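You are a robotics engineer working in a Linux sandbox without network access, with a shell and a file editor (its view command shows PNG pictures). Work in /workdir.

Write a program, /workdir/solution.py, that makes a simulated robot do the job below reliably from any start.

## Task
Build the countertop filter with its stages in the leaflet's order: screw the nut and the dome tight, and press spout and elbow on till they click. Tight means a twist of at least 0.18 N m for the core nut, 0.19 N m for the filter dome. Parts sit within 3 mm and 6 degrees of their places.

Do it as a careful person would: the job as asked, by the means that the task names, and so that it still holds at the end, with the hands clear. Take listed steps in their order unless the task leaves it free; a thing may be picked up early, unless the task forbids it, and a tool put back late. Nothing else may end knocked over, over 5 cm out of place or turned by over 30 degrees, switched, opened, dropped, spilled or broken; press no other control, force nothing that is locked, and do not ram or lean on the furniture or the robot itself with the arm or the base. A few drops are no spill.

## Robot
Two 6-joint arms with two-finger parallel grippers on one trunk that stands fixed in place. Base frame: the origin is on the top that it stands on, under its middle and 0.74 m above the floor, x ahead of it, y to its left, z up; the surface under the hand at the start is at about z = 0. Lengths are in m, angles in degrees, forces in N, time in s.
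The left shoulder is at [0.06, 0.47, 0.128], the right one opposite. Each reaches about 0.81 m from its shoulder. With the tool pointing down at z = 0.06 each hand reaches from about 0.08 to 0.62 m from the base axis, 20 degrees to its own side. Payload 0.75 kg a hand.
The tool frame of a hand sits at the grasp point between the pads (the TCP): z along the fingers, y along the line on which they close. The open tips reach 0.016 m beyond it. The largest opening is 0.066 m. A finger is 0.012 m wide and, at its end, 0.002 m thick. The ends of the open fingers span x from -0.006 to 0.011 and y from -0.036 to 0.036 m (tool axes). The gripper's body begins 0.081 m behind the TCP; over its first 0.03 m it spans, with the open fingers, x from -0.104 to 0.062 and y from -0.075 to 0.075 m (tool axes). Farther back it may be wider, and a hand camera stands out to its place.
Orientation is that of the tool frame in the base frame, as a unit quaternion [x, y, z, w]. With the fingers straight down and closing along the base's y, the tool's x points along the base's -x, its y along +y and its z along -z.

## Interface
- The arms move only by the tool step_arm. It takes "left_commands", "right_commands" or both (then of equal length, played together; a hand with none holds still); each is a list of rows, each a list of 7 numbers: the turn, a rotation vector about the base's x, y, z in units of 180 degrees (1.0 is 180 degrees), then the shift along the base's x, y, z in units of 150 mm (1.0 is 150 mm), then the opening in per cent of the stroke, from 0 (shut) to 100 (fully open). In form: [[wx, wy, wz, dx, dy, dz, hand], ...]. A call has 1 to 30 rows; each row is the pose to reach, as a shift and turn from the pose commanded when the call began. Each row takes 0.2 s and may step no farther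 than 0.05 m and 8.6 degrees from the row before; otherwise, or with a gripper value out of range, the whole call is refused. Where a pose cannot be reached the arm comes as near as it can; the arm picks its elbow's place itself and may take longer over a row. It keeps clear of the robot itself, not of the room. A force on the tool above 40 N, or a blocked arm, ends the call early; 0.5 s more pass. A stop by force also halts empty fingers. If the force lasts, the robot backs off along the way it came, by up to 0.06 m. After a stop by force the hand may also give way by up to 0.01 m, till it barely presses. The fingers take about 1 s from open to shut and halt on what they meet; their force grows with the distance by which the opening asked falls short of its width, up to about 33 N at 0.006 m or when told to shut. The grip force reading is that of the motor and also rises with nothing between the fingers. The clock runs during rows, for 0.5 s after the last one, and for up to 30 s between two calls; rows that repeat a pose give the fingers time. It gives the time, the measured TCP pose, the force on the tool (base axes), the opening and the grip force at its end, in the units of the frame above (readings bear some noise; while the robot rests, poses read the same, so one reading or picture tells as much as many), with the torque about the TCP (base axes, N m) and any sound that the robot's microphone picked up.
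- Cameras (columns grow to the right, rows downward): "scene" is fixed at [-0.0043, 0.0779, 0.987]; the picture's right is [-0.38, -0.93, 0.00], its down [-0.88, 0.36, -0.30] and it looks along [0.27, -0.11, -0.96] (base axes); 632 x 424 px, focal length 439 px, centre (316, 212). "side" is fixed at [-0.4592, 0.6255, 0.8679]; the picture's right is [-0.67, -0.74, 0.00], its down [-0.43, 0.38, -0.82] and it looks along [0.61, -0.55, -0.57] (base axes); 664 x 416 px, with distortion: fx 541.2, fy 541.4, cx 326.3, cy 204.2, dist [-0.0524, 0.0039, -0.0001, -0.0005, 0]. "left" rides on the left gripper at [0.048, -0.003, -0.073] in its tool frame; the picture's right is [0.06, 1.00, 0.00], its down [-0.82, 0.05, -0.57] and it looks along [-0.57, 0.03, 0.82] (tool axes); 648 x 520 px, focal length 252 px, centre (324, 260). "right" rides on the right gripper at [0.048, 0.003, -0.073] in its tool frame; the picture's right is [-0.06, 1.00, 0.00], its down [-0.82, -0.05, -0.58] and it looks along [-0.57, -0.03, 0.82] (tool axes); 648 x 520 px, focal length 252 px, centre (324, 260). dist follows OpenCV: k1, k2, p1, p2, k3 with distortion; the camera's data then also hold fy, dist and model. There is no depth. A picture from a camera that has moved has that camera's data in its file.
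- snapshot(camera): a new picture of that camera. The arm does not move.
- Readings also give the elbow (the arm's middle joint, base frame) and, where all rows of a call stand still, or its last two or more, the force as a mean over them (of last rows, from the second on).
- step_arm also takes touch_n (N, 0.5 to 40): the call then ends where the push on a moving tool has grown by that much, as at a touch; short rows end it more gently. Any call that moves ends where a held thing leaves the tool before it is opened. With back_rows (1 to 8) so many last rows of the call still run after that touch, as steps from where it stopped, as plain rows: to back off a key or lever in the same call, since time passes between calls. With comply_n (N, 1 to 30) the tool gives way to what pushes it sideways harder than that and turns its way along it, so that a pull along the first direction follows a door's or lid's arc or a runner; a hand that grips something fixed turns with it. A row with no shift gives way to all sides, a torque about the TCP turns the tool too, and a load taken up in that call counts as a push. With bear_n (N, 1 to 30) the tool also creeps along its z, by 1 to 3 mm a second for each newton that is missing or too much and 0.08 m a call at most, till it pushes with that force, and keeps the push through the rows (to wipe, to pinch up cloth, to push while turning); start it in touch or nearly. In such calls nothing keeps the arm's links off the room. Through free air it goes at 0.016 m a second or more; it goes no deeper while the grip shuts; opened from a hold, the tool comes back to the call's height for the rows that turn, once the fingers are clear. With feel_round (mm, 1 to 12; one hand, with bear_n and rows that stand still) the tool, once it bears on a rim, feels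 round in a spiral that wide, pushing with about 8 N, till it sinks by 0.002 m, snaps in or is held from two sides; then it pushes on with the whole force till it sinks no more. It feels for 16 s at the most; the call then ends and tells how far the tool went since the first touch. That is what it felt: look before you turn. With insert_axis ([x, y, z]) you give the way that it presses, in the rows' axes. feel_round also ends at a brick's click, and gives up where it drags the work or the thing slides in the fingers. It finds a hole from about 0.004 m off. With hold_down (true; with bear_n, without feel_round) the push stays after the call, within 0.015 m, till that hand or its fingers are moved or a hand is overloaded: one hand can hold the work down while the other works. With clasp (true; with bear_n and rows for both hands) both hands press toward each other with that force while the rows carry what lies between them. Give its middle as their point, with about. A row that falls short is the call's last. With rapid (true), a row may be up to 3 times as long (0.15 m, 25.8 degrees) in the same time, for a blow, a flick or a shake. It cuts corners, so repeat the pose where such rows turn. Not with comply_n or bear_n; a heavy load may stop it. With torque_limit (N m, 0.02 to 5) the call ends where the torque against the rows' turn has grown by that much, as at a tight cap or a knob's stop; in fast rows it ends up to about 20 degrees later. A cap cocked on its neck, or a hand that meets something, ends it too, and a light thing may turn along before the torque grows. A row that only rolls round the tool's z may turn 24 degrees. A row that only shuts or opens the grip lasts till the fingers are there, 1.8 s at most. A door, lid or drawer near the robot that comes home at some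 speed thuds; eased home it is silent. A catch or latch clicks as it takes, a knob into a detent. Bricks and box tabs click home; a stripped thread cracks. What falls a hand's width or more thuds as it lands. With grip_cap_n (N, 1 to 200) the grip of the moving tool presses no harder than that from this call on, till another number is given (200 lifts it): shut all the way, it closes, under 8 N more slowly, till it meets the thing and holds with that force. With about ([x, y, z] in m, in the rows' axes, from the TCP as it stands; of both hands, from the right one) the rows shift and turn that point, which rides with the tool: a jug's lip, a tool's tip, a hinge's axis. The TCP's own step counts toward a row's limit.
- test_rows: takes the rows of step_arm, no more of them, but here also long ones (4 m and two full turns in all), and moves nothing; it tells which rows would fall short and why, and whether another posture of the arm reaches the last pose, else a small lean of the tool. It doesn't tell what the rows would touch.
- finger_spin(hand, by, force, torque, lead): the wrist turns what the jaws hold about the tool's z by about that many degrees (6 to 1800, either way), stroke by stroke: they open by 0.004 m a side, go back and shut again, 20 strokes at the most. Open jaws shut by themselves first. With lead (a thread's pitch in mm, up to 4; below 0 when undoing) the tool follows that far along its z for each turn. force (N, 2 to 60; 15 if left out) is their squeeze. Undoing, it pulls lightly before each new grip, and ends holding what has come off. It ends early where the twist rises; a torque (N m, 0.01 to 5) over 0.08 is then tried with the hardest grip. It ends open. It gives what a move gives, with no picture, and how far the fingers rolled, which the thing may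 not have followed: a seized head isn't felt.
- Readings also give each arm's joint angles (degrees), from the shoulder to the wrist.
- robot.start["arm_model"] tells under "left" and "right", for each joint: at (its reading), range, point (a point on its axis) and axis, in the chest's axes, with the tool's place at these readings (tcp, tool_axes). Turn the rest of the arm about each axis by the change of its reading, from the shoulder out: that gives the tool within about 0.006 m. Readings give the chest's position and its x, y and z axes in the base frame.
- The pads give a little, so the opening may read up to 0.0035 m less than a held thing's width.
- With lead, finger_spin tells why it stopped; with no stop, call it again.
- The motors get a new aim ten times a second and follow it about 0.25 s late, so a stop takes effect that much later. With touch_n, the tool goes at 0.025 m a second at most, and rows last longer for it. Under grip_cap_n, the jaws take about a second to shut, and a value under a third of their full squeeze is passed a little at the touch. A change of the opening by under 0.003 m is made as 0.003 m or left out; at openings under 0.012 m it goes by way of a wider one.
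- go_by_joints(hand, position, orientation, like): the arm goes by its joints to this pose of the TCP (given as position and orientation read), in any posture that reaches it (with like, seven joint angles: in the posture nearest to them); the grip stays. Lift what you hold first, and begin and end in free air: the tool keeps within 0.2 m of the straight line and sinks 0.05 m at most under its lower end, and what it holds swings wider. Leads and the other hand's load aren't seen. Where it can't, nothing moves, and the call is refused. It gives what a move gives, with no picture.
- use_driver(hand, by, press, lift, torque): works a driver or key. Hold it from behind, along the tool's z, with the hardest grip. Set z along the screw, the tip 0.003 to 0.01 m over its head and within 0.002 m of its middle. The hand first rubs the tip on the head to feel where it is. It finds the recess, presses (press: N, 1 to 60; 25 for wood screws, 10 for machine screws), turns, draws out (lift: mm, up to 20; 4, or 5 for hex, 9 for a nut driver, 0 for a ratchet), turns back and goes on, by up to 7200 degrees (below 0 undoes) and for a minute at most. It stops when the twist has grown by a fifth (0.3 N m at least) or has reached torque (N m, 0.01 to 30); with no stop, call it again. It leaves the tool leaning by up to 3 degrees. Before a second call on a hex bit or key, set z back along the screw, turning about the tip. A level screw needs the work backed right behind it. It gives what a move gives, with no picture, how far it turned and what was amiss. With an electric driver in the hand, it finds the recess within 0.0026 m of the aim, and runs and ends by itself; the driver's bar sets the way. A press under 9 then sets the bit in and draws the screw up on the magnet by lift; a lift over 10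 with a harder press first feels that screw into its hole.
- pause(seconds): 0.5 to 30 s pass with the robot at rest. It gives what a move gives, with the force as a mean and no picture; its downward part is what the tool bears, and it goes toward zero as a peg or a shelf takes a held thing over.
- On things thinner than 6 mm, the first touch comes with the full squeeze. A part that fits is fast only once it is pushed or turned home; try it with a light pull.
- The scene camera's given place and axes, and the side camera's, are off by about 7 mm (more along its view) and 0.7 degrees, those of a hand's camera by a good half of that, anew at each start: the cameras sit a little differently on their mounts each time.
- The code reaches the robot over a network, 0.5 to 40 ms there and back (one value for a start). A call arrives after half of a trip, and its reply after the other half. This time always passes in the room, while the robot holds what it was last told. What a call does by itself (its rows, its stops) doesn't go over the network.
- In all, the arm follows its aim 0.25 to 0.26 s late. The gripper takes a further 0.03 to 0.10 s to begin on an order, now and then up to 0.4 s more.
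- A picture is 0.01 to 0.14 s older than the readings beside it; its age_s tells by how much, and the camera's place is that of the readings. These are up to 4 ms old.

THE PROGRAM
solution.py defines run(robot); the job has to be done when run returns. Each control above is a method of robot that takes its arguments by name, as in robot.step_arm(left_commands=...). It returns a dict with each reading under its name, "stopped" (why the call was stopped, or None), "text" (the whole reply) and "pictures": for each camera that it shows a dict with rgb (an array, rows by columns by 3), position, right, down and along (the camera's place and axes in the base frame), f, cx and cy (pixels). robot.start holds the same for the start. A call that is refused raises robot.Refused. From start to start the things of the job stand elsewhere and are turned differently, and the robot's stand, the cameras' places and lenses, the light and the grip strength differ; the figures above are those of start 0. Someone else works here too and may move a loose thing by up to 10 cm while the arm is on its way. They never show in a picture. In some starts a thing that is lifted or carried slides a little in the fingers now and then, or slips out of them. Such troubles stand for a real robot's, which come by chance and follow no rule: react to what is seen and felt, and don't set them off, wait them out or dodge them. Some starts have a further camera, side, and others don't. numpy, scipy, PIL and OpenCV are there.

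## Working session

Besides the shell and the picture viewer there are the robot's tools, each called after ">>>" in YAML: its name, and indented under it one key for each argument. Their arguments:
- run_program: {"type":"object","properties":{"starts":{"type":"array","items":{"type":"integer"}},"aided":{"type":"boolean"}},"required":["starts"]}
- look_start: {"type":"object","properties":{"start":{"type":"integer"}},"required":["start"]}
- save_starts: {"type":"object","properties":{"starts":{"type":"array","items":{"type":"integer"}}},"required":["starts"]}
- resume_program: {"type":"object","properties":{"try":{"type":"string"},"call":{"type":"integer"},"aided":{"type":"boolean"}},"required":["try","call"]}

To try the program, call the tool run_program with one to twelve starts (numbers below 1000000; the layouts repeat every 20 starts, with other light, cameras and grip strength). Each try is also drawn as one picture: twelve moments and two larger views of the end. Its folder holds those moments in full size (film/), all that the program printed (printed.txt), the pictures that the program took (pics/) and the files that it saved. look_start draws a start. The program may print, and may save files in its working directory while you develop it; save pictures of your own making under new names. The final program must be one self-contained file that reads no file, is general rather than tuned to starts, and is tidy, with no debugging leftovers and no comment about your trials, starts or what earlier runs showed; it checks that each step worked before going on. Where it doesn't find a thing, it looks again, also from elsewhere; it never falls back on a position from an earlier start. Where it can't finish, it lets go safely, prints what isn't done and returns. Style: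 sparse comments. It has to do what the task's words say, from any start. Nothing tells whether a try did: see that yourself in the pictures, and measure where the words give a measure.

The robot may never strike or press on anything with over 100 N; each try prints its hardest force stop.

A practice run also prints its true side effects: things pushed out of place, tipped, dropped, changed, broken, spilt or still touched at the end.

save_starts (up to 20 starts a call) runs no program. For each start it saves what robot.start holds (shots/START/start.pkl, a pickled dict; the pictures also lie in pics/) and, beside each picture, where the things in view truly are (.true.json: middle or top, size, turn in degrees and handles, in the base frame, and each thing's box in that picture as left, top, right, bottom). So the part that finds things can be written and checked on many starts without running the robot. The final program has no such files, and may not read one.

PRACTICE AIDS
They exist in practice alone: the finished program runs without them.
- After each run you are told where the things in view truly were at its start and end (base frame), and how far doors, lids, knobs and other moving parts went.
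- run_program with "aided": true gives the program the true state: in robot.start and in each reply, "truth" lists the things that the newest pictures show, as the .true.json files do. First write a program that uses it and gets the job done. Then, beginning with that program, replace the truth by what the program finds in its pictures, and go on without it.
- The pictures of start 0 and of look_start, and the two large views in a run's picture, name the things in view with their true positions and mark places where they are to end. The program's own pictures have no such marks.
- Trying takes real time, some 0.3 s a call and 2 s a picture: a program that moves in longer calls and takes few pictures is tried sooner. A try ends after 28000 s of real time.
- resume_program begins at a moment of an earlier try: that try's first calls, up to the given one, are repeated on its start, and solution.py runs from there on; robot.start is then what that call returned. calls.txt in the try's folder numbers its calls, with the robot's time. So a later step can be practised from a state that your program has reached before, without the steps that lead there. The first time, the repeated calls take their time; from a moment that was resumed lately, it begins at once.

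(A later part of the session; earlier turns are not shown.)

View /workdir/v/a.png

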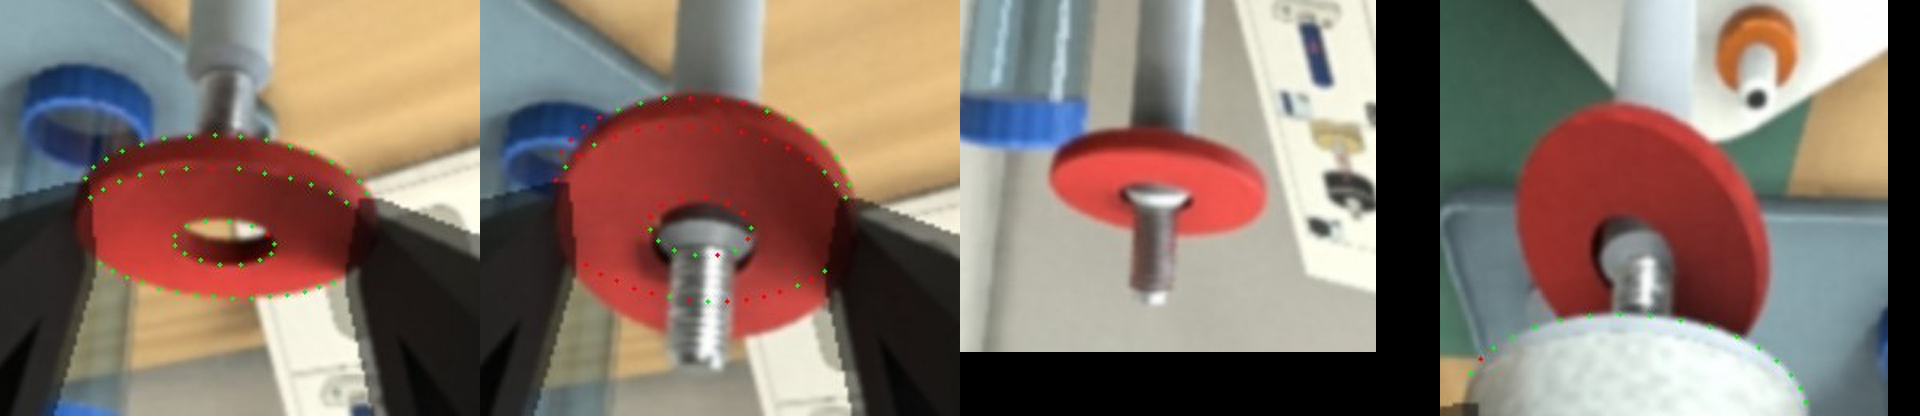

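```bash
cd /workdir; ls; ls runs; wc -l src/* tools/*; cat src/1_geometry.py src/2_shapes.py
```

```text
exp
pics
runs
shots
solution.py
src
start0
tools
v
002_start3
003_start3
004_start3
005_start0
005_start1
005_start16
005_start9
006_start0
007_start0
008_start1
009_start0
   52 src/0_dev.txt
   93 src/1_geometry.py
  134 src/2_shapes.py
  203 src/3_vision.py
  241 src/4_arm.py
   40 src/5_parts.py
  228 src/6_job.py
   12 tools/an2.py
   19 tools/an2b.py
   17 tools/build.py
   20 tools/c1.py
   47 tools/c2.py
   18 tools/c3.py
   53 tools/c4.py
   32 tools/c5.py
   13 tools/c6.py
   23 tools/c7.py
   19 tools/c8.py
   66 tools/dev.py
  147 tools/fitlib.py
   11 tools/lagan.py
    9 tools/logm.py
   14 tools/mont.py
    2 tools/sim.py
   12 tools/stiff.py
   12 tools/t1.py
    6 tools/t2.py
    7 tools/t3.py
    2 tools/t4.py
   13 tools/t5.py
   10 tools/t6.py
   12 tools/t7.py
    6 tools/tr.py
    6 tools/truth.py
 1599 total
"""Builds the countertop filter: seal, five stages, plate, nut, dome, spout and inlet elbow.

Poses are 4 x 4 matrices in the base frame. Lengths are in m, angles in degrees.
"""
import itertools

import cv2
import numpy as np
from scipy.optimize import least_squares
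from scipy.spatial.transform import Rotation

X, Y, Z = np.eye(3)
ORIGIN = np.zeros(3)


class Trouble(Exception):
    """A step did not work out."""


def unit(v):
    return v / (np.linalg.norm(v, axis=-1, keepdims=True) + 1e-12)


def frame(position=ORIGIN, axes=np.eye(3)):
    position, axes = np.asarray(position, float), np.asarray(axes, float)
    pose = np.zeros(np.broadcast_shapes(position.shape[:-1], axes.shape[:-2]) + (4, 4))
    pose[..., :3, :3], pose[..., :3, 3], pose[..., 3, 3] = axes, position, 1
    return pose


def rotation(vector):
    vector = np.asarray(vector, float)
    matrices = Rotation.from_rotvec(vector.reshape(-1, 3)).as_matrix()
    return matrices.reshape(vector.shape[:-1] + (3, 3))


def turned(axis, degrees):
    return frame(ORIGIN, rotation(np.radians(degrees)[..., None] * axis))


def inverse(pose):
    return np.linalg.inv(pose)


def rotate(pose, vectors):
    return vectors @ np.swapaxes(pose[..., :3, :3], -1, -2)


def transform(pose, points):
    return rotate(pose, points) + pose[..., None, :3, 3]


def nudge(pose, change):
    """Turns a pose about its own origin by change[:3] (radians) and shifts it by change[3:]."""
    change = np.asarray(change, float)
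    return frame(pose[..., :3, 3] + change[..., 3:], rotation(change[..., :3]) @ pose[..., :3, :3])


def gap(a, b):
    """The change that nudges pose a onto pose b."""
    turn = b[..., :3, :3] @ np.swapaxes(a[..., :3, :3], -1, -2)
    vector = Rotation.from_matrix(turn.reshape(-1, 3, 3)).as_rotvec().reshape(turn.shape[:-1])
    return np.concatenate([vector, b[..., :3, 3] - a[..., :3, 3]], -1)


def raised(pose, height):
    return frame(height * Z) @ pose


def heading(vector):
    return np.degrees(np.arctan2(vector[..., 1], vector[..., 0]))


def angle(a, b):
    return np.degrees(np.arccos(np.clip((unit(a) * unit(b)).sum(-1), -1, 1)))


def wrap(degrees):
    return (degrees + 180) % 360 - 180


def upright(position, yaw=0.0):
    return frame(position) @ turned(Z, yaw)


def pointing(position, yaw, lean):
    """A tool pose with the fingers down, leant so that they point along yaw with the camera low."""
    return upright(position, yaw) @ turned(Y, 180.0 - np.asarray(lean))


def spread(turn, shift):
    """Standard deviations of a pose, from degrees and millimetres (one number or three)."""
    return np.r_[np.radians(turn) * np.ones(3), np.asarray(shift) / 1000 * np.ones(3)]


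# Colours as log(R/G), log(B/G), log(G), each with its tolerance.
COLOURS = {
    'red': ((0.87, -0.03, 4.5), (0.22, 0.1, 0.6)),
    'white': ((-0.02, -0.01, 5.5), (0.07, 0.08, 0.35)),
    'gold': ((0.15, -0.56, 5.2), (0.09, 0.16, 0.5)),
    'black': ((-0.06, 0.04, 4.25), (0.08, 0.09, 0.4)),
    'pink': ((0.33, -0.03, 4.95), (0.1, 0.08, 0.5)),
    'green': ((-0.35, -0.24, 5.2), (0.11, 0.1, 0.45)),
    'grey': ((-0.08, 0.05, 4.9), (0.07, 0.08, 0.4)),
    'yellow': ((0.14, -1.1, 5.1), (0.12, 0.3, 0.6)),
    'blue': ((-0.55, 0.6, 4.4), (0.28, 0.25, 0.8)),
    'orange': ((0.7, -0.75, 4.6), (0.22, 0.25, 0.6)),
}


def spokes(axis, count):
    first = unit(np.cross(axis, Y if abs(axis[1]) < 0.9 else X))
    a = np.linspace(0, 2 * np.pi, count, endpoint=False)[:, None]
    return np.cos(a) * first + np.sin(a) * np.cross(axis, first)


class Shape:
    """What a thing looks like: edges, coloured spots, and cylinders that hide what is behind.

    An edge sample shows while both of its normals face the camera. With a radius, it stands for
    the outline of a round bar along its tangent.
    """

    def __init__(self):
        self.edges = np.zeros((0, 13))
        self.spots = {}
        self.solids = []

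    def edge(self, points, tangents, radius=0.0, normal=ORIGIN, other=ORIGIN):
        columns = np.broadcast_arrays(points, tangents, normal, other)
        self.edges = np.r_[self.edges, np.c_[np.hstack(columns), np.full(len(points), radius)]]

    def rim(self, centre, axis, radius, count, face=1, wall=0):
        """A circle, seen from one side of its plane and, with wall, only its near or far half."""
        out = spokes(axis, count)
        self.edge(centre + radius * out, np.cross(axis, out), 0.0, face * axis, wall * out)

    def bar(self, points, radius):
        tangents = unit(np.gradient(points, axis=0))
        self.edge(points, tangents, radius)
        self.edge(points, -tangents, radius)

    def paint(self, colour, points, normals):
        spots = np.hstack(np.broadcast_arrays(points, normals))
        self.spots[colour] = np.r_[self.spots.get(colour, np.zeros((0, 6))), spots]

    def cylinder(self, a, b, radius, count, colour=None, hole=0.0, solid=True):
        axis, length = unit(b - a), np.linalg.norm(b - a)
        for end, face in ((a, -1), (b, 1)):
            self.rim(end, axis, radius, count, face)
            self.rim(end, axis, radius, count, -face, 1)
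            if hole:
                self.rim(end, axis, hole, count // 3, face)
            if colour and solid:
                self.paint(colour, end + (radius + hole) / 2 * spokes(axis, 10), face * axis)
        along = int(count * length / radius / 6)
        if along > 1:
            self.bar(np.linspace(a, b, along + 2)[1:-1], radius)
        if colour and length > 0.3 * radius:
            self.paint(colour, (a + b) / 2 + radius * spokes(axis, 8), spokes(axis, 8))
        if solid:
            self.solids.append((a, b, radius))
        return self

    def add(self, other, pose):
        e = other.edges
        turned_columns = [rotate(pose, e[:, k:k + 3]) for k in (3, 6, 9)]
        self.edges = np.r_[self.edges, np.hstack([transform(pose, e[:, :3]), *turned_columns, e[:, 12:]])]
        for colour, spots in other.spots.items():
            self.paint(colour, transform(pose, spots[:, :3]), rotate(pose, spots[:, 3:]))
        self.solids += [(*transform(pose, np.array([a, b])), r) for a, b, r in other.solids]
        return self


def disc_shape(radius, height, hole, colour):
    return Shape().cylinder(ORIGIN, height * Z, radius, 42, colour, hole)


SLAB_TOP, BOSS_TOP, STUD_TOP, COLLAR_TOP, NIPPLE_TOP = 0.024, 0.0366, 0.164, 0.0294, 0.0433
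OUTLET, INLET = np.array([0.062, -0.02, 0]), np.array([-0.062, 0.02, 0])


def base_shape():
    shape, fillet, corner = Shape(), 0.0026, 0.0257
    centres = np.array([[1, 1, 0], [-1, 1, 0], [-1, -1, 0], [1, -1, 0]]) * [0.085 - corner, 0.06 - corner, 0]
    for k, centre in enumerate(centres):
        side = np.linspace(centre, centres[(k + 1) % 4], 14 if k % 2 else 24)
        a = np.radians(90 * k + np.r_[np.linspace(10, 80, 6), np.full(len(side), 90)])
        out = np.c_[np.cos(a), np.sin(a), 0 * a]
        points = np.r_[np.tile(centre, (6, 1)), side] + (corner - fillet) * out
        shape.edge(points + (SLAB_TOP - fillet) * Z, np.cross(Z, out), fillet, Z, -out)
        shape.edge(points + (0.0022 + fillet) * Z, np.cross(Z, out), fillet, Z, out)
        shape.paint('white', np.array([centre, centre * [0.4, 1.3, 1]]) + SLAB_TOP * Z, Z)
    shape.rim(BOSS_TOP * Z, Z, 0.025, 30)
    shape.rim(SLAB_TOP * Z, Z, 0.025, 30, wall=1)
    shape.bar(np.linspace(0.06 * Z, 0.144 * Z, 16), 0.0058)
    shape.bar(np.linspace(0.151 * Z, 0.161 * Z, 6), 0.0037)
    shape.rim(STUD_TOP * Z, Z, 0.0032, 14, wall=-1)
    shape.solids += [(SLAB_TOP * Z, BOSS_TOP * Z, 0.025), (BOSS_TOP * Z, 0.147 * Z, 0.0058)]
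    for port, colour in ((OUTLET, 'blue'), (INLET, 'orange')):
        shape.rim(port + COLLAR_TOP * Z, Z, 0.0104, 20, wall=-1)
        shape.rim(port + SLAB_TOP * Z, Z, 0.0104, 20, wall=1)
        shape.rim(port + NIPPLE_TOP * Z, Z, 0.0026, 10)
        shape.paint(colour, port + COLLAR_TOP * Z + 0.0075 * spokes(Z, 6), Z)
    return shape


def dome_shape(d=(0.0295, 0.0295, 0.018, 0.143, 0.163, 0.0275)):
    shape = Shape().cylinder(ORIGIN, d[2] * Z, d[0], 42, 'blue', solid=False)
    shape.cylinder(d[3] * Z, d[4] * Z, d[1], 42, 'blue')
    shape.bar(np.linspace(0.03 * Z, 0.135 * Z, 14), d[5])
    return shape


def spout_shape(d=(0.01, 0.02, 0.004, 0.112, 0.028, 180, 0.0)):
    """The hook reaches along -y."""
    shape = Shape().cylinder(ORIGIN, d[1] * Z, d[0], 24)
    a = np.radians(np.linspace(0, d[5], 20))[:, None]
    hook = d[3] * Z + d[4] * (np.sin(a) * Z + (np.cos(a) - 1) * Y)
    shape.bar(np.r_[np.linspace(0.035 * Z, d[3] * Z, 18, endpoint=False), hook], d[2])
    return shape


def elbow_shape(d=(0.01, 0.034, 0.01, 0.024, 0.025)):
    """The branch points along -x."""
    shape = Shape().cylinder(ORIGIN, d[1] * Z, d[0], 30, 'orange')
    return shape.cylinder(d[3] * Z, d[3] * Z - d[4] * X, d[2], 30, 'orange')
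```

```bash
cd /workdir; cat src/4_arm.py
```

```text
FULL_OPENING = 0.066

# Corners of a finger as its camera sees them: both sides of the tip, the inner and the outer root.
FINGER = np.array([[0.0087, 0.0004, 0.017], [-0.0011, 0.0, 0.0157], [-0.0229, 0.006, -0.0438], [0.0162, 0.0186, -0.0219]])


def finger_corners(opening):
    return [(FINGER + opening / 2 * Y) * [1, side, 1] for side in (1, -1)]


def fingers_shape(opening):
    shape = Shape()
    for a, b, c, d in finger_corners(opening):
        for start, end, count, low, high in ((a, b, 6, 0.2, 0.8), (b, c, 20, 0.05, 0.95), (d, a, 16, 0.25, 0.95)):
            shape.edge(start + np.linspace(low, high, count)[:, None] * (end - start), unit(end - start))
    return shape


def block(low, high, step=0.012):
    axes = [np.linspace(a, b, int((b - a) / step) + 2) for a, b in zip(low, high)]
    points = np.stack(np.meshgrid(*axes), -1).reshape(-1, 3)
    return points[((points == low) | (points == high)).any(1)]


HAND_BODY = np.concatenate([
    block((-0.025, -0.075, -0.095), (0.025, 0.075, -0.07)),
    block((-0.035, -0.04, -0.24), (0.035, 0.04, -0.095), 0.02),
    block((-0.11, -0.027, -0.145), (-0.035, 0.027, -0.096)),
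    block((0.04, -0.02, -0.105), (0.068, 0.02, -0.066))])


def hand_points(opening):
    """Points on the hand's surface in the tool frame, for keeping clear of things."""
    tip = np.array([[-0.003, 0, 0.016], [0.008, 0, 0.016], [-0.003, 0.002, 0.016], [0.008, 0.002, 0.016]])
    root = np.array([[-0.025, 0.004, -0.045], [0.025, 0.004, -0.045], [-0.022, 0.022, -0.045], [0.022, 0.022, -0.045]])
    finger = np.concatenate([*np.linspace(tip, root, 7), root - 0.015 * Z]) + opening / 2 * Y
    return np.r_[HAND_BODY, finger, finger * [1, -1, 1]]


class Arm:
    """One arm. Its poses are true ones: the readings, corrected by what its camera has shown."""

    JOINTS = [0, 1, 3, 4, 5, 6]
    SLACK = np.array([0.3, 0.65, 0.3, 0.1, 0.05, 0.15])
    STIFFNESS = np.array([4, 4, 4.5, 1.7, 1.7, 1.0])

    def __init__(self, robot, side):
        self.robot, self.side = robot, side
        start = robot.start
        model, chest = start['arm_model'][side], np.array(start['chest position'])
        self.at, self.limits, self.points, axes = (
            np.array(model[key])[self.JOINTS] for key in ('at', 'range', 'point', 'axis'))
        self.points, self.axes = self.points + chest, unit(axes)
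        self.shoulder = self.points[1]
        self.home = frame(model['tcp'] + chest, Rotation.from_matrix(np.transpose(model['tool_axes'])).as_matrix())
        self.zero, self.offset = np.zeros(6), np.zeros(3)
        self.lead, self.strain = np.zeros(6), np.zeros(6)
        self.opening = FULL_OPENING
        self.read(start)
        hand = np.sign(self.shoulder[1])
        self.given_mount = self.mount = (upright([0.0478, -0.0029 * hand, -0.0727], 176.6 * hand)
                                         @ turned(Y, 35.1) @ turned(Z, -90))

    def chain(self, joints):
        """The tool's pose as it would be read, and a point and the direction of each joint's axis."""
        turns = rotation(self.axes * np.radians(joints - self.at)[..., None])
        links = frame(self.points - (turns @ self.points[..., None])[..., 0], turns)
        frames = np.stack(list(itertools.accumulate(np.moveaxis(links, -3, 0), np.matmul)), -3)
        points = transform(frames, self.points[:, None])[..., 0, :]
        return frames[..., -1, :, :] @ self.home, points, rotate(frames, self.axes[:, None])[..., 0, :]

    def unchain(self, pose, joints):
        for _ in range(20):
            reached, points, axes = self.chain(joints)
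            error = gap(reached, pose)
            if np.abs(error).max() < 1e-5:
                break
            slopes = np.concatenate([axes, np.cross(axes, reached[..., None, :3, 3] - points)], -1)
            step = np.linalg.solve(slopes @ np.swapaxes(slopes, -1, -2) + 1e-6 * np.eye(6), slopes @ error[..., None])
            step = np.degrees(step[..., 0])
            joints = joints + step / np.maximum(1, np.abs(step).max(-1, keepdims=True) / 25)
        return joints, np.abs(error).max(-1) < 1e-4

    def tool_at(self, joints):
        return self.chain(joints + self.zero)[0] @ frame(self.offset)

    @property
    def tool(self):
        return self.tool_at(self.joints)

    def solve(self, tool, seed=None):
        """Joint angles for tool poses, and the degrees left to the nearest limit (below 0: out of reach)."""
        if seed is None:
            swing = heading(tool[..., :3, 3] - 0.2 * tool[..., :3, 2] - self.shoulder)
            swing = swing - heading(self.points[4] - self.shoulder)
            roll = heading(tool[..., :3, 1]) - heading(self.home[:3, 1]) - swing
            seed = np.zeros(swing.shape + (6,)) + [0, 10, 80, 0, 70, 0]
            for joint, turn in ((0, swing), (5, roll)):
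                seed[..., joint] = wrap(self.at[joint] + turn * np.sign(self.axes[joint, 2]))
        joints, found = self.unchain(tool @ frame(-self.offset), seed + self.zero)
        joints = wrap(joints - self.zero)
        room = np.minimum(joints - self.limits[:, 0], self.limits[:, 1] - joints).min(-1)
        return joints, np.where(found, np.minimum(room, joints[..., 4] - 8), -1)

    def read(self, reply):
        side = self.side
        self.reply = reply
        self.reading = frame(reply[side + '_position'], Rotation.from_quat(reply[side + '_orientation']).as_matrix())
        self.joints = self.unchain(self.reading, np.array(reply[side + '_joint angles'])[self.JOINTS])[0]
        self.force, self.width = np.array(reply[side + '_force']), reply[side + '_opening']
        return reply

    def call(self, rows, **options):
        rows = [[*change[:3] / np.pi, *change[3:] / 0.15, 100 * self.opening / FULL_OPENING] for change in rows]
        return self.read(self.robot.step_arm(**{self.side + '_commands': np.array(rows).tolist()}, **options))

    def give(self, joints):
        """Degrees that the joints give for each newton with which the tool pushes down."""
        pose, points, axes = self.chain(joints)
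        return -np.cross(axes, pose[..., None, :3, 3] - points)[..., 2] / self.STIFFNESS

    @property
    def push(self):
        """The force with which the tool pushes down, from how far it is held back."""
        give = self.give(self.joints)
        return (self.strain * self.STIFFNESS) @ give / ((give * self.STIFFNESS) @ give)

    def follow(self, path, push=None, rest=1, **options):
        """Moves through these joint angles, leading each joint by its friction. Returns why it stopped, if so.

        With push, the tool is in touch, and the joints are also led by what they give under that force.
        """
        for part in np.array_split(path, 1 + (len(path) - 1) // 29):
            before, held, lead, commands = self.joints, self.joints, self.lead, []
            for joints, share in zip(part, np.linspace(0, 1, len(part) + 1)[1:]):
                way = np.sign(joints - held) * (np.abs(joints - held) > np.where((joints - held) * lead > 0, 0.02, 0.1))
                lead = np.where(way != 0, way * np.maximum(way * lead, self.SLACK), lead)
                held = np.where(way != 0, joints, held)
                commands.append(held + lead + (1 - share) * self.strain + share * (push or 0) * self.give(held))
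            origin = self.chain(before + self.lead + self.strain)[0]
            rows = gap(origin, self.chain(np.array(commands + commands[-1:] * rest))[0])
            stopped = self.call(rows, **options)['stopped']
            if stopped:
                self.lead, self.strain = np.zeros(6), np.zeros(6)
                return stopped
            self.lead = np.clip(lead, -self.SLACK, self.SLACK)
            self.strain = commands[-1] - self.lead - self.joints
            if push is None:
                stuck = np.abs(self.joints - before) < 0.08
                self.lead, self.strain = self.lead + stuck * np.clip(self.strain, -self.SLACK, self.SLACK), np.zeros(6)
        return None

    def straight(self, tool, step=0.02, **options):
        change = gap(self.tool, tool)
        count = 2 + int(max(np.linalg.norm(change[3:]) / step, np.linalg.norm(change[:3]) / 0.08,
                            abs(self.push - (options.get('push') or 0)) / 4))
        path, room = self.solve(nudge(self.tool, np.linspace(0, change, count + 1)[1:]), self.joints)
        if room.min() < 0:
            raise Trouble(f'the {self.side} arm cannot reach that far')
        return self.follow(path, **options)

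    def swing_path(self, start, goal):
        probes = self.tool_at(np.linspace(start, goal, 9))
        change = np.linalg.norm(gap(probes[:-1], probes[1:]).reshape(-1, 2, 3), axis=2).max(0) * 8
        return np.linspace(start, goal, 2 + int(max(change[0] / 0.115, change[1] / 0.032)))[1:]

    def settle(self, tool, aside=0.0008, height=0.003, turn=0.6):
        """Corrects what is out of tolerance and leaves the rest, as each reversal of a joint stirs up new errors."""
        for tries in range(6):
            error = gap(self.tool, tool)
            wrong = [np.degrees(np.linalg.norm(error[:3])) > turn, np.linalg.norm(error[3:5]) > aside, abs(error[5]) > height]
            if not any(wrong):
                break
            if stopped := self.straight(nudge(self.tool, error * np.repeat(wrong, (3, 2, 1))), 0.012, rest=0):
                raise Trouble(f'the {self.side} arm was stopped: {stopped}')
        log('   settle', tries, 1000 * gap(self.tool, tool)[3:], np.degrees(gap(self.tool, tool)[:3]))  #D

    def lower(self, tool, most, step=0.015):
        """Lowers the tool straight down to a pose, pushing with up to so many newtons. Returns the height left."""
        for _ in range(40):
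            left, push = self.tool[2, 3] - tool[2, 3], max(self.push, 0)
            log('   lower', 1000 * left, 'push %.1f' % self.push, 1000 * gap(self.tool, tool)[3:5], np.degrees(gap(self.tool, tool)[:3]), self.force, 1000 * self.width)  #D
            if left < 0.001 or push > most - 1:
                break
            give = self.give(self.joints)
            softness = np.radians((give * self.STIFFNESS) @ give)
            stride = min(step, left, (most - push) * softness / 2 + 0.002)
            push = min(push + 2.5 * (push > 3), most - stride / softness) if push > 1.5 else 0
            if stopped := self.straight(raised(tool, left - stride), 0.006, push=max(push, 0), rest=0):
                raise Trouble(f'the {self.side} arm was stopped: {stopped}')
        return left

    def grip(self, opening, force=200):
        self.opening = opening
        self.call(np.zeros((1, 6)), grip_cap_n=force)

    def look(self):
        picture = self.robot.snapshot(camera=self.side)['pictures'][self.side]
        view = View(picture)
        self.joints = self.unchain(view.place @ inverse(self.given_mount), self.joints)[0]
        view.joints, view.place = self.joints, self.mount
        view.bare = view.free.copy()
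        for corners in finger_corners(self.width):
            side = np.sign(corners[3, 1]) * Y
            view.cover(np.r_[corners, corners[2:] + 0.03 * side - 0.02 * Z, corners[2:] - 0.03 * Z])
        view.place = self.tool @ self.mount
        return view

    def find_mount(self):
        """Measures where the camera sits on the hand, from the open fingers."""
        view = self.look()
        view.place, view.free = np.eye(4), view.bare
        guess, shape = inverse(self.given_mount), fingers_shape(self.width)
        start = search([view], shape, guess, spread(0.3, (3, 4, 7)), 6000)
        fit = Fit([view], shape, start, spread(0.3, 4), guess)
        note('mount', view, fit, 1000 * gap(self.given_mount, inverse(fit.pose))[3:])  #D
        if fit.quality > 0.8:
            self.mount = inverse(fit.pose)
        return fit.quality > 0.8

    def calibrate(self, sightings):
        """Finds the joints' zero errors from sightings of the filter base; returns its pose and the misfits."""
        joints = np.array([view.joints for view, _ in sightings])
        seen = np.array([inverse(view.place) @ fit.pose for view, fit in sightings])
        weights = np.array([np.linalg.inv(np.linalg.cholesky(
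            4 * np.linalg.inv(fit.information) + np.diag(spread(0.12, 0.4) ** 2))) for _, fit in sightings])
        prior = np.array([0.5, 0.8, 0.8, 2, 2, 2.5, 0.0015, 0.0015, 0.0015])

        def misfit(x):
            self.zero, self.offset = x[:6] * prior[:6], x[6:9] * prior[6:]
            base = upright([x[9] / 1000, x[10] / 1000, 0], x[11])
            errors = gap(self.tool_at(joints) @ self.mount @ seen, base)
            return np.r_[(weights @ errors[..., None]).ravel(), x[:9]]

        first = sightings[0][1].pose
        x = least_squares(misfit, np.r_[np.zeros(9), 1000 * first[:2, 3], heading(first[:, 0])], loss='soft_l1').x
        misfits = np.linalg.norm(misfit(x)[:-9].reshape(-1, 6), axis=1)
        log('calibrated', self.side, self.zero, 1000 * self.offset, 'base', x[9:], 'misfit', misfits)  #D
        return upright([x[9] / 1000, x[10] / 1000, 0], x[11]), misfits
```

```bash
cd /workdir; cat src/5_parts.py src/6_job.py src/0_dev.txt
```

```text
class Part:
    """A part of the filter, in a frame at the middle of its underside.

    seat: its place on the base. width: between the fingers. hold: the height at which it is gripped.
    leans: the fingers' possible leans. rests: its underside's height on the tray.
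    """

    def __init__(self, name, shape, seat, height, width, hold, leans, rests=0.004, squeeze=20, bulk=None):
        self.name, self.shape, self.seat, self.height, self.width = name, shape, seat, height, width
        self.hold, self.leans, self.rests, self.squeeze = hold, np.array(leans, float), rests, squeeze
        self.round = not seat[:2, 3].any()
        self.bulk = bulk or [(ORIGIN, height * Z, width / 2)]
        self.points = np.concatenate([centre + radius * spokes(unit(b - a), 8) for a, b, radius in self.bulk
                                      for centre in np.linspace(a, b, 2 + int(np.linalg.norm(b - a) / 0.02))])


def disc(name, colour, radius, height, level, hold, leans, hole=0.0065, **more):
    return Part(name, disc_shape(radius, height, hole, colour), frame(level * Z), height, 2 * radius, hold, leans, **more)


SEAL = disc('core seal', 'red', 0.019, 0.004, BOSS_TOP, 0.006, [38], rests=0.012, squeeze=200)
STAGES = [disc(name + ' stage', colour, 0.022, 0.02, BOSS_TOP + 0.004 + 0.02 * k, 0.013, [35, 40])
          for k, (name, colour) in enumerate([('sediment', 'white'), ('alloy', 'gold'), ('carbon', 'black'),
                                              ('mineral', 'pink'), ('stone', 'green')])]
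PLATE = disc('pressure plate', 'grey', 0.021, 0.008, BOSS_TOP + 0.104, 0.008, [30, 35], rests=0.012)
NUT = disc('core nut', 'yellow', 0.014, 0.014, BOSS_TOP + 0.112, 0.01, [0], hole=0.0042)
DOME = Part('filter dome', dome_shape(), frame(SLAB_TOP * Z), 0.163, 0.059, 0.15, [20, 25, 30, 35])
SPOUT = Part('spout', spout_shape(), frame(OUTLET + COLLAR_TOP * Z), 0.144, 0.008, 0.1, [0, 10, 20],
             bulk=[(ORIGIN, 0.035 * Z, 0.012), (0.035 * Z, 0.144 * Z, 0.005), (0.125 * Z, 0.125 * Z - 0.06 * Y, 0.019)])
ELBOW = Part('inlet elbow', elbow_shape(), frame(INLET + COLLAR_TOP * Z), 0.034, 0.02, 0.024, [40, 45, 50, 55],
             bulk=[(ORIGIN, 0.034 * Z, 0.01), (0.024 * Z, 0.024 * Z - 0.028 * X, 0.01)])
PARTS = [SEAL, *STAGES, PLATE, NUT, DOME, SPOUT, ELBOW]
BASE = base_shape()
BASE_BULK = [(x * X, x * X + SLAB_TOP * Z, 0.06) for x in (-0.035, 0, 0.035)] + [
    (ORIGIN, BOSS_TOP * Z, 0.025), (ORIGIN, STUD_TOP * Z, 0.006),
    (OUTLET, OUTLET + NIPPLE_TOP * Z, 0.008), (INLET, INLET + NIPPLE_TOP * Z, 0.008)]
TRUNK = [(ORIGIN, 0.05 * Z, 0.05), (ORIGIN, Z, 0.03)]
PAD = np.array([0.0025, 0, 0.009])


def placed(solids, pose):
    return [(*transform(pose, np.array([a, b])), radius) for a, b, radius in solids]


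def distance(points, solids):
    """The least distance of each set of points from these cylinders."""
    least = np.full(points.shape[:-2], np.inf)
    for a, b, radius in solids:
        axis, length = unit(b - a), np.linalg.norm(b - a)
        along = (points - a) @ axis
        aside = np.sqrt(np.maximum(((points - a) ** 2).sum(-1) - along ** 2, 0)) - radius
        beyond = np.abs(along - length / 2) - length / 2
        apart = np.hypot(np.maximum(aside, 0), np.maximum(beyond, 0)) + np.minimum(np.maximum(aside, beyond), 0)
        least = np.minimum(least, apart.min(-1))
    return least


class Job:
    def __init__(self, robot):
        self.robot = robot
        self.arms = {side: Arm(robot, side) for side in ('left', 'right')}
        self.base = None
        self.places = {}
        self.built = []
        self.held = None
        self.far = 0.45

    # Moving about

    def obstacles(self, without=None):
        solids = list(TRUNK)
        if self.base is not None:
            solids += placed(BASE_BULK, self.base)
        for part in PARTS:
            if part in self.built:
                pose = self.base @ part.seat
            else:
                pose = self.places.get(part.name)
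            if pose is not None and part is not without:
                solids += placed(part.bulk, pose)
        return solids

    def clearance(self, tools, opening, without=None, load=None):
        points = hand_points(opening) if load is None else np.r_[hand_points(opening), load]
        points = transform(tools, points)
        behind = (self.far + 0.4 * points[..., 2] - points[..., 0]).min(-1)
        return np.minimum(distance(points, self.obstacles(without)), np.minimum(behind, points[..., 2].min(-1)))

    def travel(self, arm, tool, without=None):
        """Goes to a pose by the lowest way that keeps clear of things."""
        load, width = None, max(arm.width, arm.opening)
        if self.held:
            without, load = self.held[0], transform(self.held[1], self.held[0].points)
        start, best = arm.tool, (-np.inf, None)
        ends = self.clearance(np.array([start, tool]), width, without, load)
        for lift, slant in itertools.product(np.arange(0, 0.25, 0.03), (0, 1)):
            level = min(start[2, 3], tool[2, 3]) + lift
            legs = []
            for end in (start, tool):
                rise = max(level - end[2, 3], 0) * (Z - slant * end[:3, 2] * [1, 1, 0] / max(-end[2, 2], 0.5))
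                legs.append(arm.solve(frame(np.linspace(ORIGIN, rise, 2 + int(np.linalg.norm(rise) / 0.03))) @ end))
            if min(legs[0][1][1:].min(), legs[1][1].min()) < 0:
                continue
            path = np.r_[legs[0][0][1:], arm.swing_path(legs[0][0][-1], legs[1][0][-1]), legs[1][0][-2::-1]]
            path = path[np.abs(np.diff(path, axis=0, prepend=arm.joints[None])).max(1) > 0.01]
            if not len(path):
                return
            tools = arm.tool_at(path)
            away = np.linalg.norm(tools[:, None, :3, 3] - [start[:3, 3], tool[:3, 3]], axis=2)
            wanted = np.minimum(0.025, (ends - 0.004 + 0.15 * away).min(1))
            margin = (self.clearance(tools, width, without, load) - wanted).min()
            if margin > best[0]:
                best = margin, path
            if margin > 0:
                break
        log('travel', arm.side, 1000 * tool[:3, 3], 'lift', lift, slant, 'margin %.1f' % (1000 * best[0]), 1000 * ends)  #D
        if best[0] < -0.015:
            raise Trouble(f'the {arm.side} arm finds no clear way')
        if stopped := arm.follow(best[1]):
            raise Trouble(f'the {arm.side} arm was stopped on its way: {stopped}')

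    def choose(self, arm, tools, opening, without=None, lift=0.05, cost=0.0):
        """The most comfortable of these tool poses, and its cost."""
        joints, room = arm.solve(tools)
        room = np.minimum(room, arm.solve(raised(tools, lift), joints)[1])
        clear = np.full(len(tools), -1.0)
        clear[room > 2] = self.clearance(tools[room > 2], opening, without)
        cost = cost + np.abs(joints[:, 3]) / 60 + np.abs(joints[:, 5]) / 200 + np.maximum(25 - room, 0) / 10
        cost += np.maximum(0.015 - clear, 0) * 200
        return cost.argmin(), cost.min()

    def park(self, arm):
        self.travel(arm, pointing(arm.shoulder + [0.14, 0.04 * np.sign(arm.shoulder[1]), 0.16], 0, 0))

    def aim(self, arm, target, yaw, lean, reach, roll=0):
        """The tool pose from which the camera has the target in the free part of its picture."""
        tool = pointing(ORIGIN, yaw, lean) @ turned(Z, roll)
        sight = arm.mount[:3, 3] + reach * rotate(arm.mount, unit(np.array([0, -0.42, 1])))
        return frame(target - rotate(tool, sight)) @ tool

    # Looking

    def survey(self):
        for arm in self.arms.values():
            self.park(arm)
        view = View(self.robot.snapshot(camera='scene')['pictures']['scene'])
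        low, high = (0.08, -0.55), (0.55, 0.55)
        self.base = scan(view, BASE, low, high, 0, np.arange(0, 360, 10), 0.005)[0][1]
        for part in PARTS:
            if part is not SPOUT:
                found = scan(view, part.shape, low, high, part.rests, [0] if part.round else np.arange(0, 360, 45), 0.003)
                self.places[part.name] = found[0][1]
        self.far = max(pose[0, 3] for pose in self.places.values()) + 0.07

    def assembly(self):
        shape = Shape().add(BASE, np.eye(4))
        for part in self.built:
            shape.add(part.shape, part.seat)
        return shape

    def calibrate(self, arm):
        arm.find_mount()
        sightings = []
        bearing = heading(self.base[:3, 3] - arm.shoulder)
        for yaw, lean, reach, roll in ((0, 15, 0.31, 0), (0, 15, 0.29, 60), (0, 15, 0.29, -60), (45, 30, 0.26, 20),
                                       (-45, 30, 0.26, -20), (0, 45, 0.22, 0), (0, 25, 0.25, 0)):
            tools = self.aim(arm, self.base[:3, 3] + 0.03 * Z, bearing + yaw * np.array([1, 0.5]), lean, reach, roll)
            tool = tools[self.choose(arm, tools, FULL_OPENING, lift=0, cost=np.array([0, 1.0]))[0]]
            try:
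                self.travel(arm, tool)
            except Trouble as trouble:
                log(trouble)  #D
                continue
            view = arm.look()
            rough = spread((3, 3, 5), (20, 20, 8)) if len(sightings) < 3 else spread(1.2, 5)
            start = search([view], BASE, self.base, rough, 4000)
            fit = Fit([view], BASE, start, spread(4, 20))
            note('base', view, fit)  #D
            if fit.quality > 0.5:
                sightings.append((view, fit))
                self.base, misfits = arm.calibrate(sightings)

    def see_base(self, view, sigma=spread((0.3, 0.3, 1.5), (3, 3, 1))):
        fit = refine([view], self.assembly(), self.base, sigma)
        note('base', view, fit)  #D
        return fit

    def see_held(self, arm, view, sigma=spread(3, 2)):
        part, grasp = self.held
        fit = refine([view], part.shape, arm.tool @ grasp, sigma)
        note('held', view, fit, 'moved', 1000 * gap(arm.tool @ grasp, fit.pose)[3:], np.degrees(gap(arm.tool @ grasp, fit.pose)[:3]))  #D
        self.held = part, inverse(arm.tool) @ fit.pose
        for a, b, radius in placed(part.bulk, fit.pose):
            view.cover(np.concatenate([end + radius * spokes(unit(b - a), 16) for end in (a, b)]))
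        return fit

    # Handling

    def grasps(self, part, lean):
        return pointing(part.hold * Z, np.arange(0, 360, 10.0), lean) @ frame(-PAD)

    def pick(self, arm, part, lean):
        arm.opening = min(part.width + 0.024, FULL_OPENING)
        pose = self.places[part.name]
        grasps = self.grasps(part, lean)
        grasp = grasps[self.choose(arm, pose @ grasps, arm.opening, part)[0]]
        for back, height, shift in ((0.06, 0.02, 15), (0, 0.025, 3)):
            self.travel(arm, raised(pose @ grasp @ frame(-back * Z), height))
            view = arm.look()
            fit = refine([view], part.shape, pose, spread((1, 1, 0.01), (shift, shift, 2)))
            note(part.name, view, fit)  #D
            pose = self.places[part.name] = upright(fit.pose[:3, 3])
        arm.settle(raised(pose @ grasp, 0.015), 0.001, 0.004)
        arm.lower(pose @ grasp, 4)
        arm.grip(0, part.squeeze)
        log('gripped', 1000 * arm.width, arm.reply[arm.side + '_gripper_force'])  #D
        self.held = part, inverse(arm.tool) @ pose
        del self.places[part.name]
        arm.straight(raised(arm.tool, 0.025), 0.01, rest=0)

    def over(self, level, yaw):
        """The tool pose that holds the round part upright on the core's axis, at this height."""
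        tool = inverse(self.held[1])
        tool = turned(Z, yaw + 90 - heading(tool[:, 1])) @ tool
        return frame(self.base[:3, 3] + level * Z) @ tool

    def align(self, arm, part):
        yaws = np.arange(0, 360, 10.0)
        level = part.seat[2, 3]
        yaw = yaws[self.choose(arm, self.over(level, yaws), part.width + 0.01, lift=STUD_TOP + 0.02 - level)[0]]
        self.travel(arm, frame(-0.025 * rotate(turned(Z, yaw), X)) @ self.over(STUD_TOP + 0.015, yaw))
        for k in range(2):
            view = arm.look()
            self.see_held(arm, view)
            pose = self.see_base(view).pose
            self.base = upright(pose[:3, 3], heading(pose[:, 0]))
            arm.settle(self.over(STUD_TOP + 0.007, yaw))
        return yaw

    def thread_on(self, arm, part):
        yaw = self.align(arm, part)
        checkpoint(self, part.name + ' aligned', yaw=yaw)  #D
        arm.lower(self.over(part.seat[2, 3] + 0.002, yaw), 26 if part is SEAL else 10)
        view = arm.look()
        self.see_held(arm, view)
        self.see_base(view)
        arm.straight(arm.tool, push=0)
        arm.grip(part.width + 0.012)
        self.held = None
        self.built.append(part)
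        arm.straight(frame(-0.06 * rotate(turned(Z, yaw), X) + 0.03 * Z) @ arm.tool, 0.015)
        view = arm.look()
        self.see_base(view)
        note('seated', view, refine([view], part.shape, self.base @ part.seat, spread(1, (1, 1, 3))))  #D


def run(robot):
    job = Job(robot)
    job.survey()
    left, right = job.arms['left'], job.arms['right']
    job.calibrate(left)
    for part in [SEAL] + STAGES[:1]:
        checkpoint(job, part.name)
        job.pick(left, part, part.leans[0])
        job.thread_on(left, part)
    checkpoint(job, 'end')


import os, pickle, time
np.set_printoptions(precision=2, suppress=True, linewidth=200)
DEV = dict(calls=[], trace=[], n=0, t=0, quiet=False, out='.')
def log(*a):
    with open(DEV['out'] + '/log.txt', 'a') as f:
        print('%3d %5.1f' % (DEV['n'], DEV['t']), *[('%.2f' % x) if isinstance(x, float) else x for x in a], file=f)
def trace(kind, **k): DEV['trace'].append((kind, k))
def note(tag, view, fit, *a):
    log(tag, 'q %.2f n %d c %.2f' % (fit.quality, fit.count, getattr(fit, 'colour', 0)), 1000 * fit.pose[:3, 3], 'tilt', np.degrees(fit.pose[:2, 2]), 'yaw %.1f' % heading(fit.pose[:, 0]), *a)
    im = np.clip(view.image[..., ::-1], 0, 255).astype(np.uint8).copy(); im[~view.free] //= 2
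    im = cv2.resize(im, None, fx=2, fy=2)
    if id(view) in getattr(fit, 'marks', {}):
        for p, o, g in zip(*fit.marks[id(view)]):
            cv2.circle(im, tuple(map(int, (2 * p + 0.5).round())), 1, (0, 255, 0) if abs(o) < 1 and g > 0.034 else (0, 0, 255), -1)
    os.makedirs(DEV['out'] + '/fits', exist_ok=True)
    cv2.imwrite(DEV['out'] + '/fits/%03d_%s.jpg' % (DEV['n'], tag.replace(' ', '_')), im, [1, 85])
class Recorder:
    def __init__(s, robot):
        s.robot, s.start, s.Refused = robot, robot.start, robot.Refused
        s.keep('start', {}, robot.start)
    def keep(s, name, k, r):
        r = dict(r)
        if 'pictures' in r:
            r['pictures'] = {c: dict(p, rgb=cv2.imencode('.png', p['rgb'], [16, 1])[1]) for c, p in r['pictures'].items()}
        with open('calls.pkl', 'ab') as f: pickle.dump((name, k, r), f)
    def __getattr__(s, name):
        def call(**k):
            DEV['n'] += 1
            r = getattr(s.robot, name)(**k); s.keep(name, k, r)
            DEV['t'] = r.get('t', DEV['t']); DEV['truth'] = r.get('truth', DEV.get('truth'))
            usual = ('stops so far', 'left_', 'right_', 'chest', 't:', 'left joints allow', 'right joints allow', 'taken', 'truth')
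            odd = [l for l in r['text'].split('\n') if l and not l.startswith(usual)]
            if odd and name != 'snapshot': log('      >>', name, odd)
            return r
        return call
class _Out(pickle.Pickler):
    def persistent_id(s, o): return o.name if isinstance(o, Part) else None
class _In(pickle.Unpickler):
    def persistent_load(s, n): return next(p for p in PARTS if p.name == n)
def checkpoint(job, tag, **extra):
    log('=====', tag)
    st = dict(job={k: v for k, v in job.__dict__.items() if k not in ('robot', 'arms')}, n=DEV['n'], extra=extra,
              arms={h: {k: v for k, v in a.__dict__.items() if k != 'robot'} for h, a in job.arms.items()})
    with open(DEV['out'] + '/ck_%03d_%s.pkl' % (DEV['n'], tag.replace(' ', '_')), 'wb') as f: _Out(f).dump(st)
def restore(robot, path):
    st = _In(open(path, 'rb')).load(); job = Job.__new__(Job); job.__dict__.update(st['job']); job.robot = robot; job.arms = {}
    for h, d in st['arms'].items():
        a = job.arms[h] = Arm.__new__(Arm); a.__dict__.update(d); a.robot = robot
    DEV['n'] = st['n']
    return job, st['extra']
```

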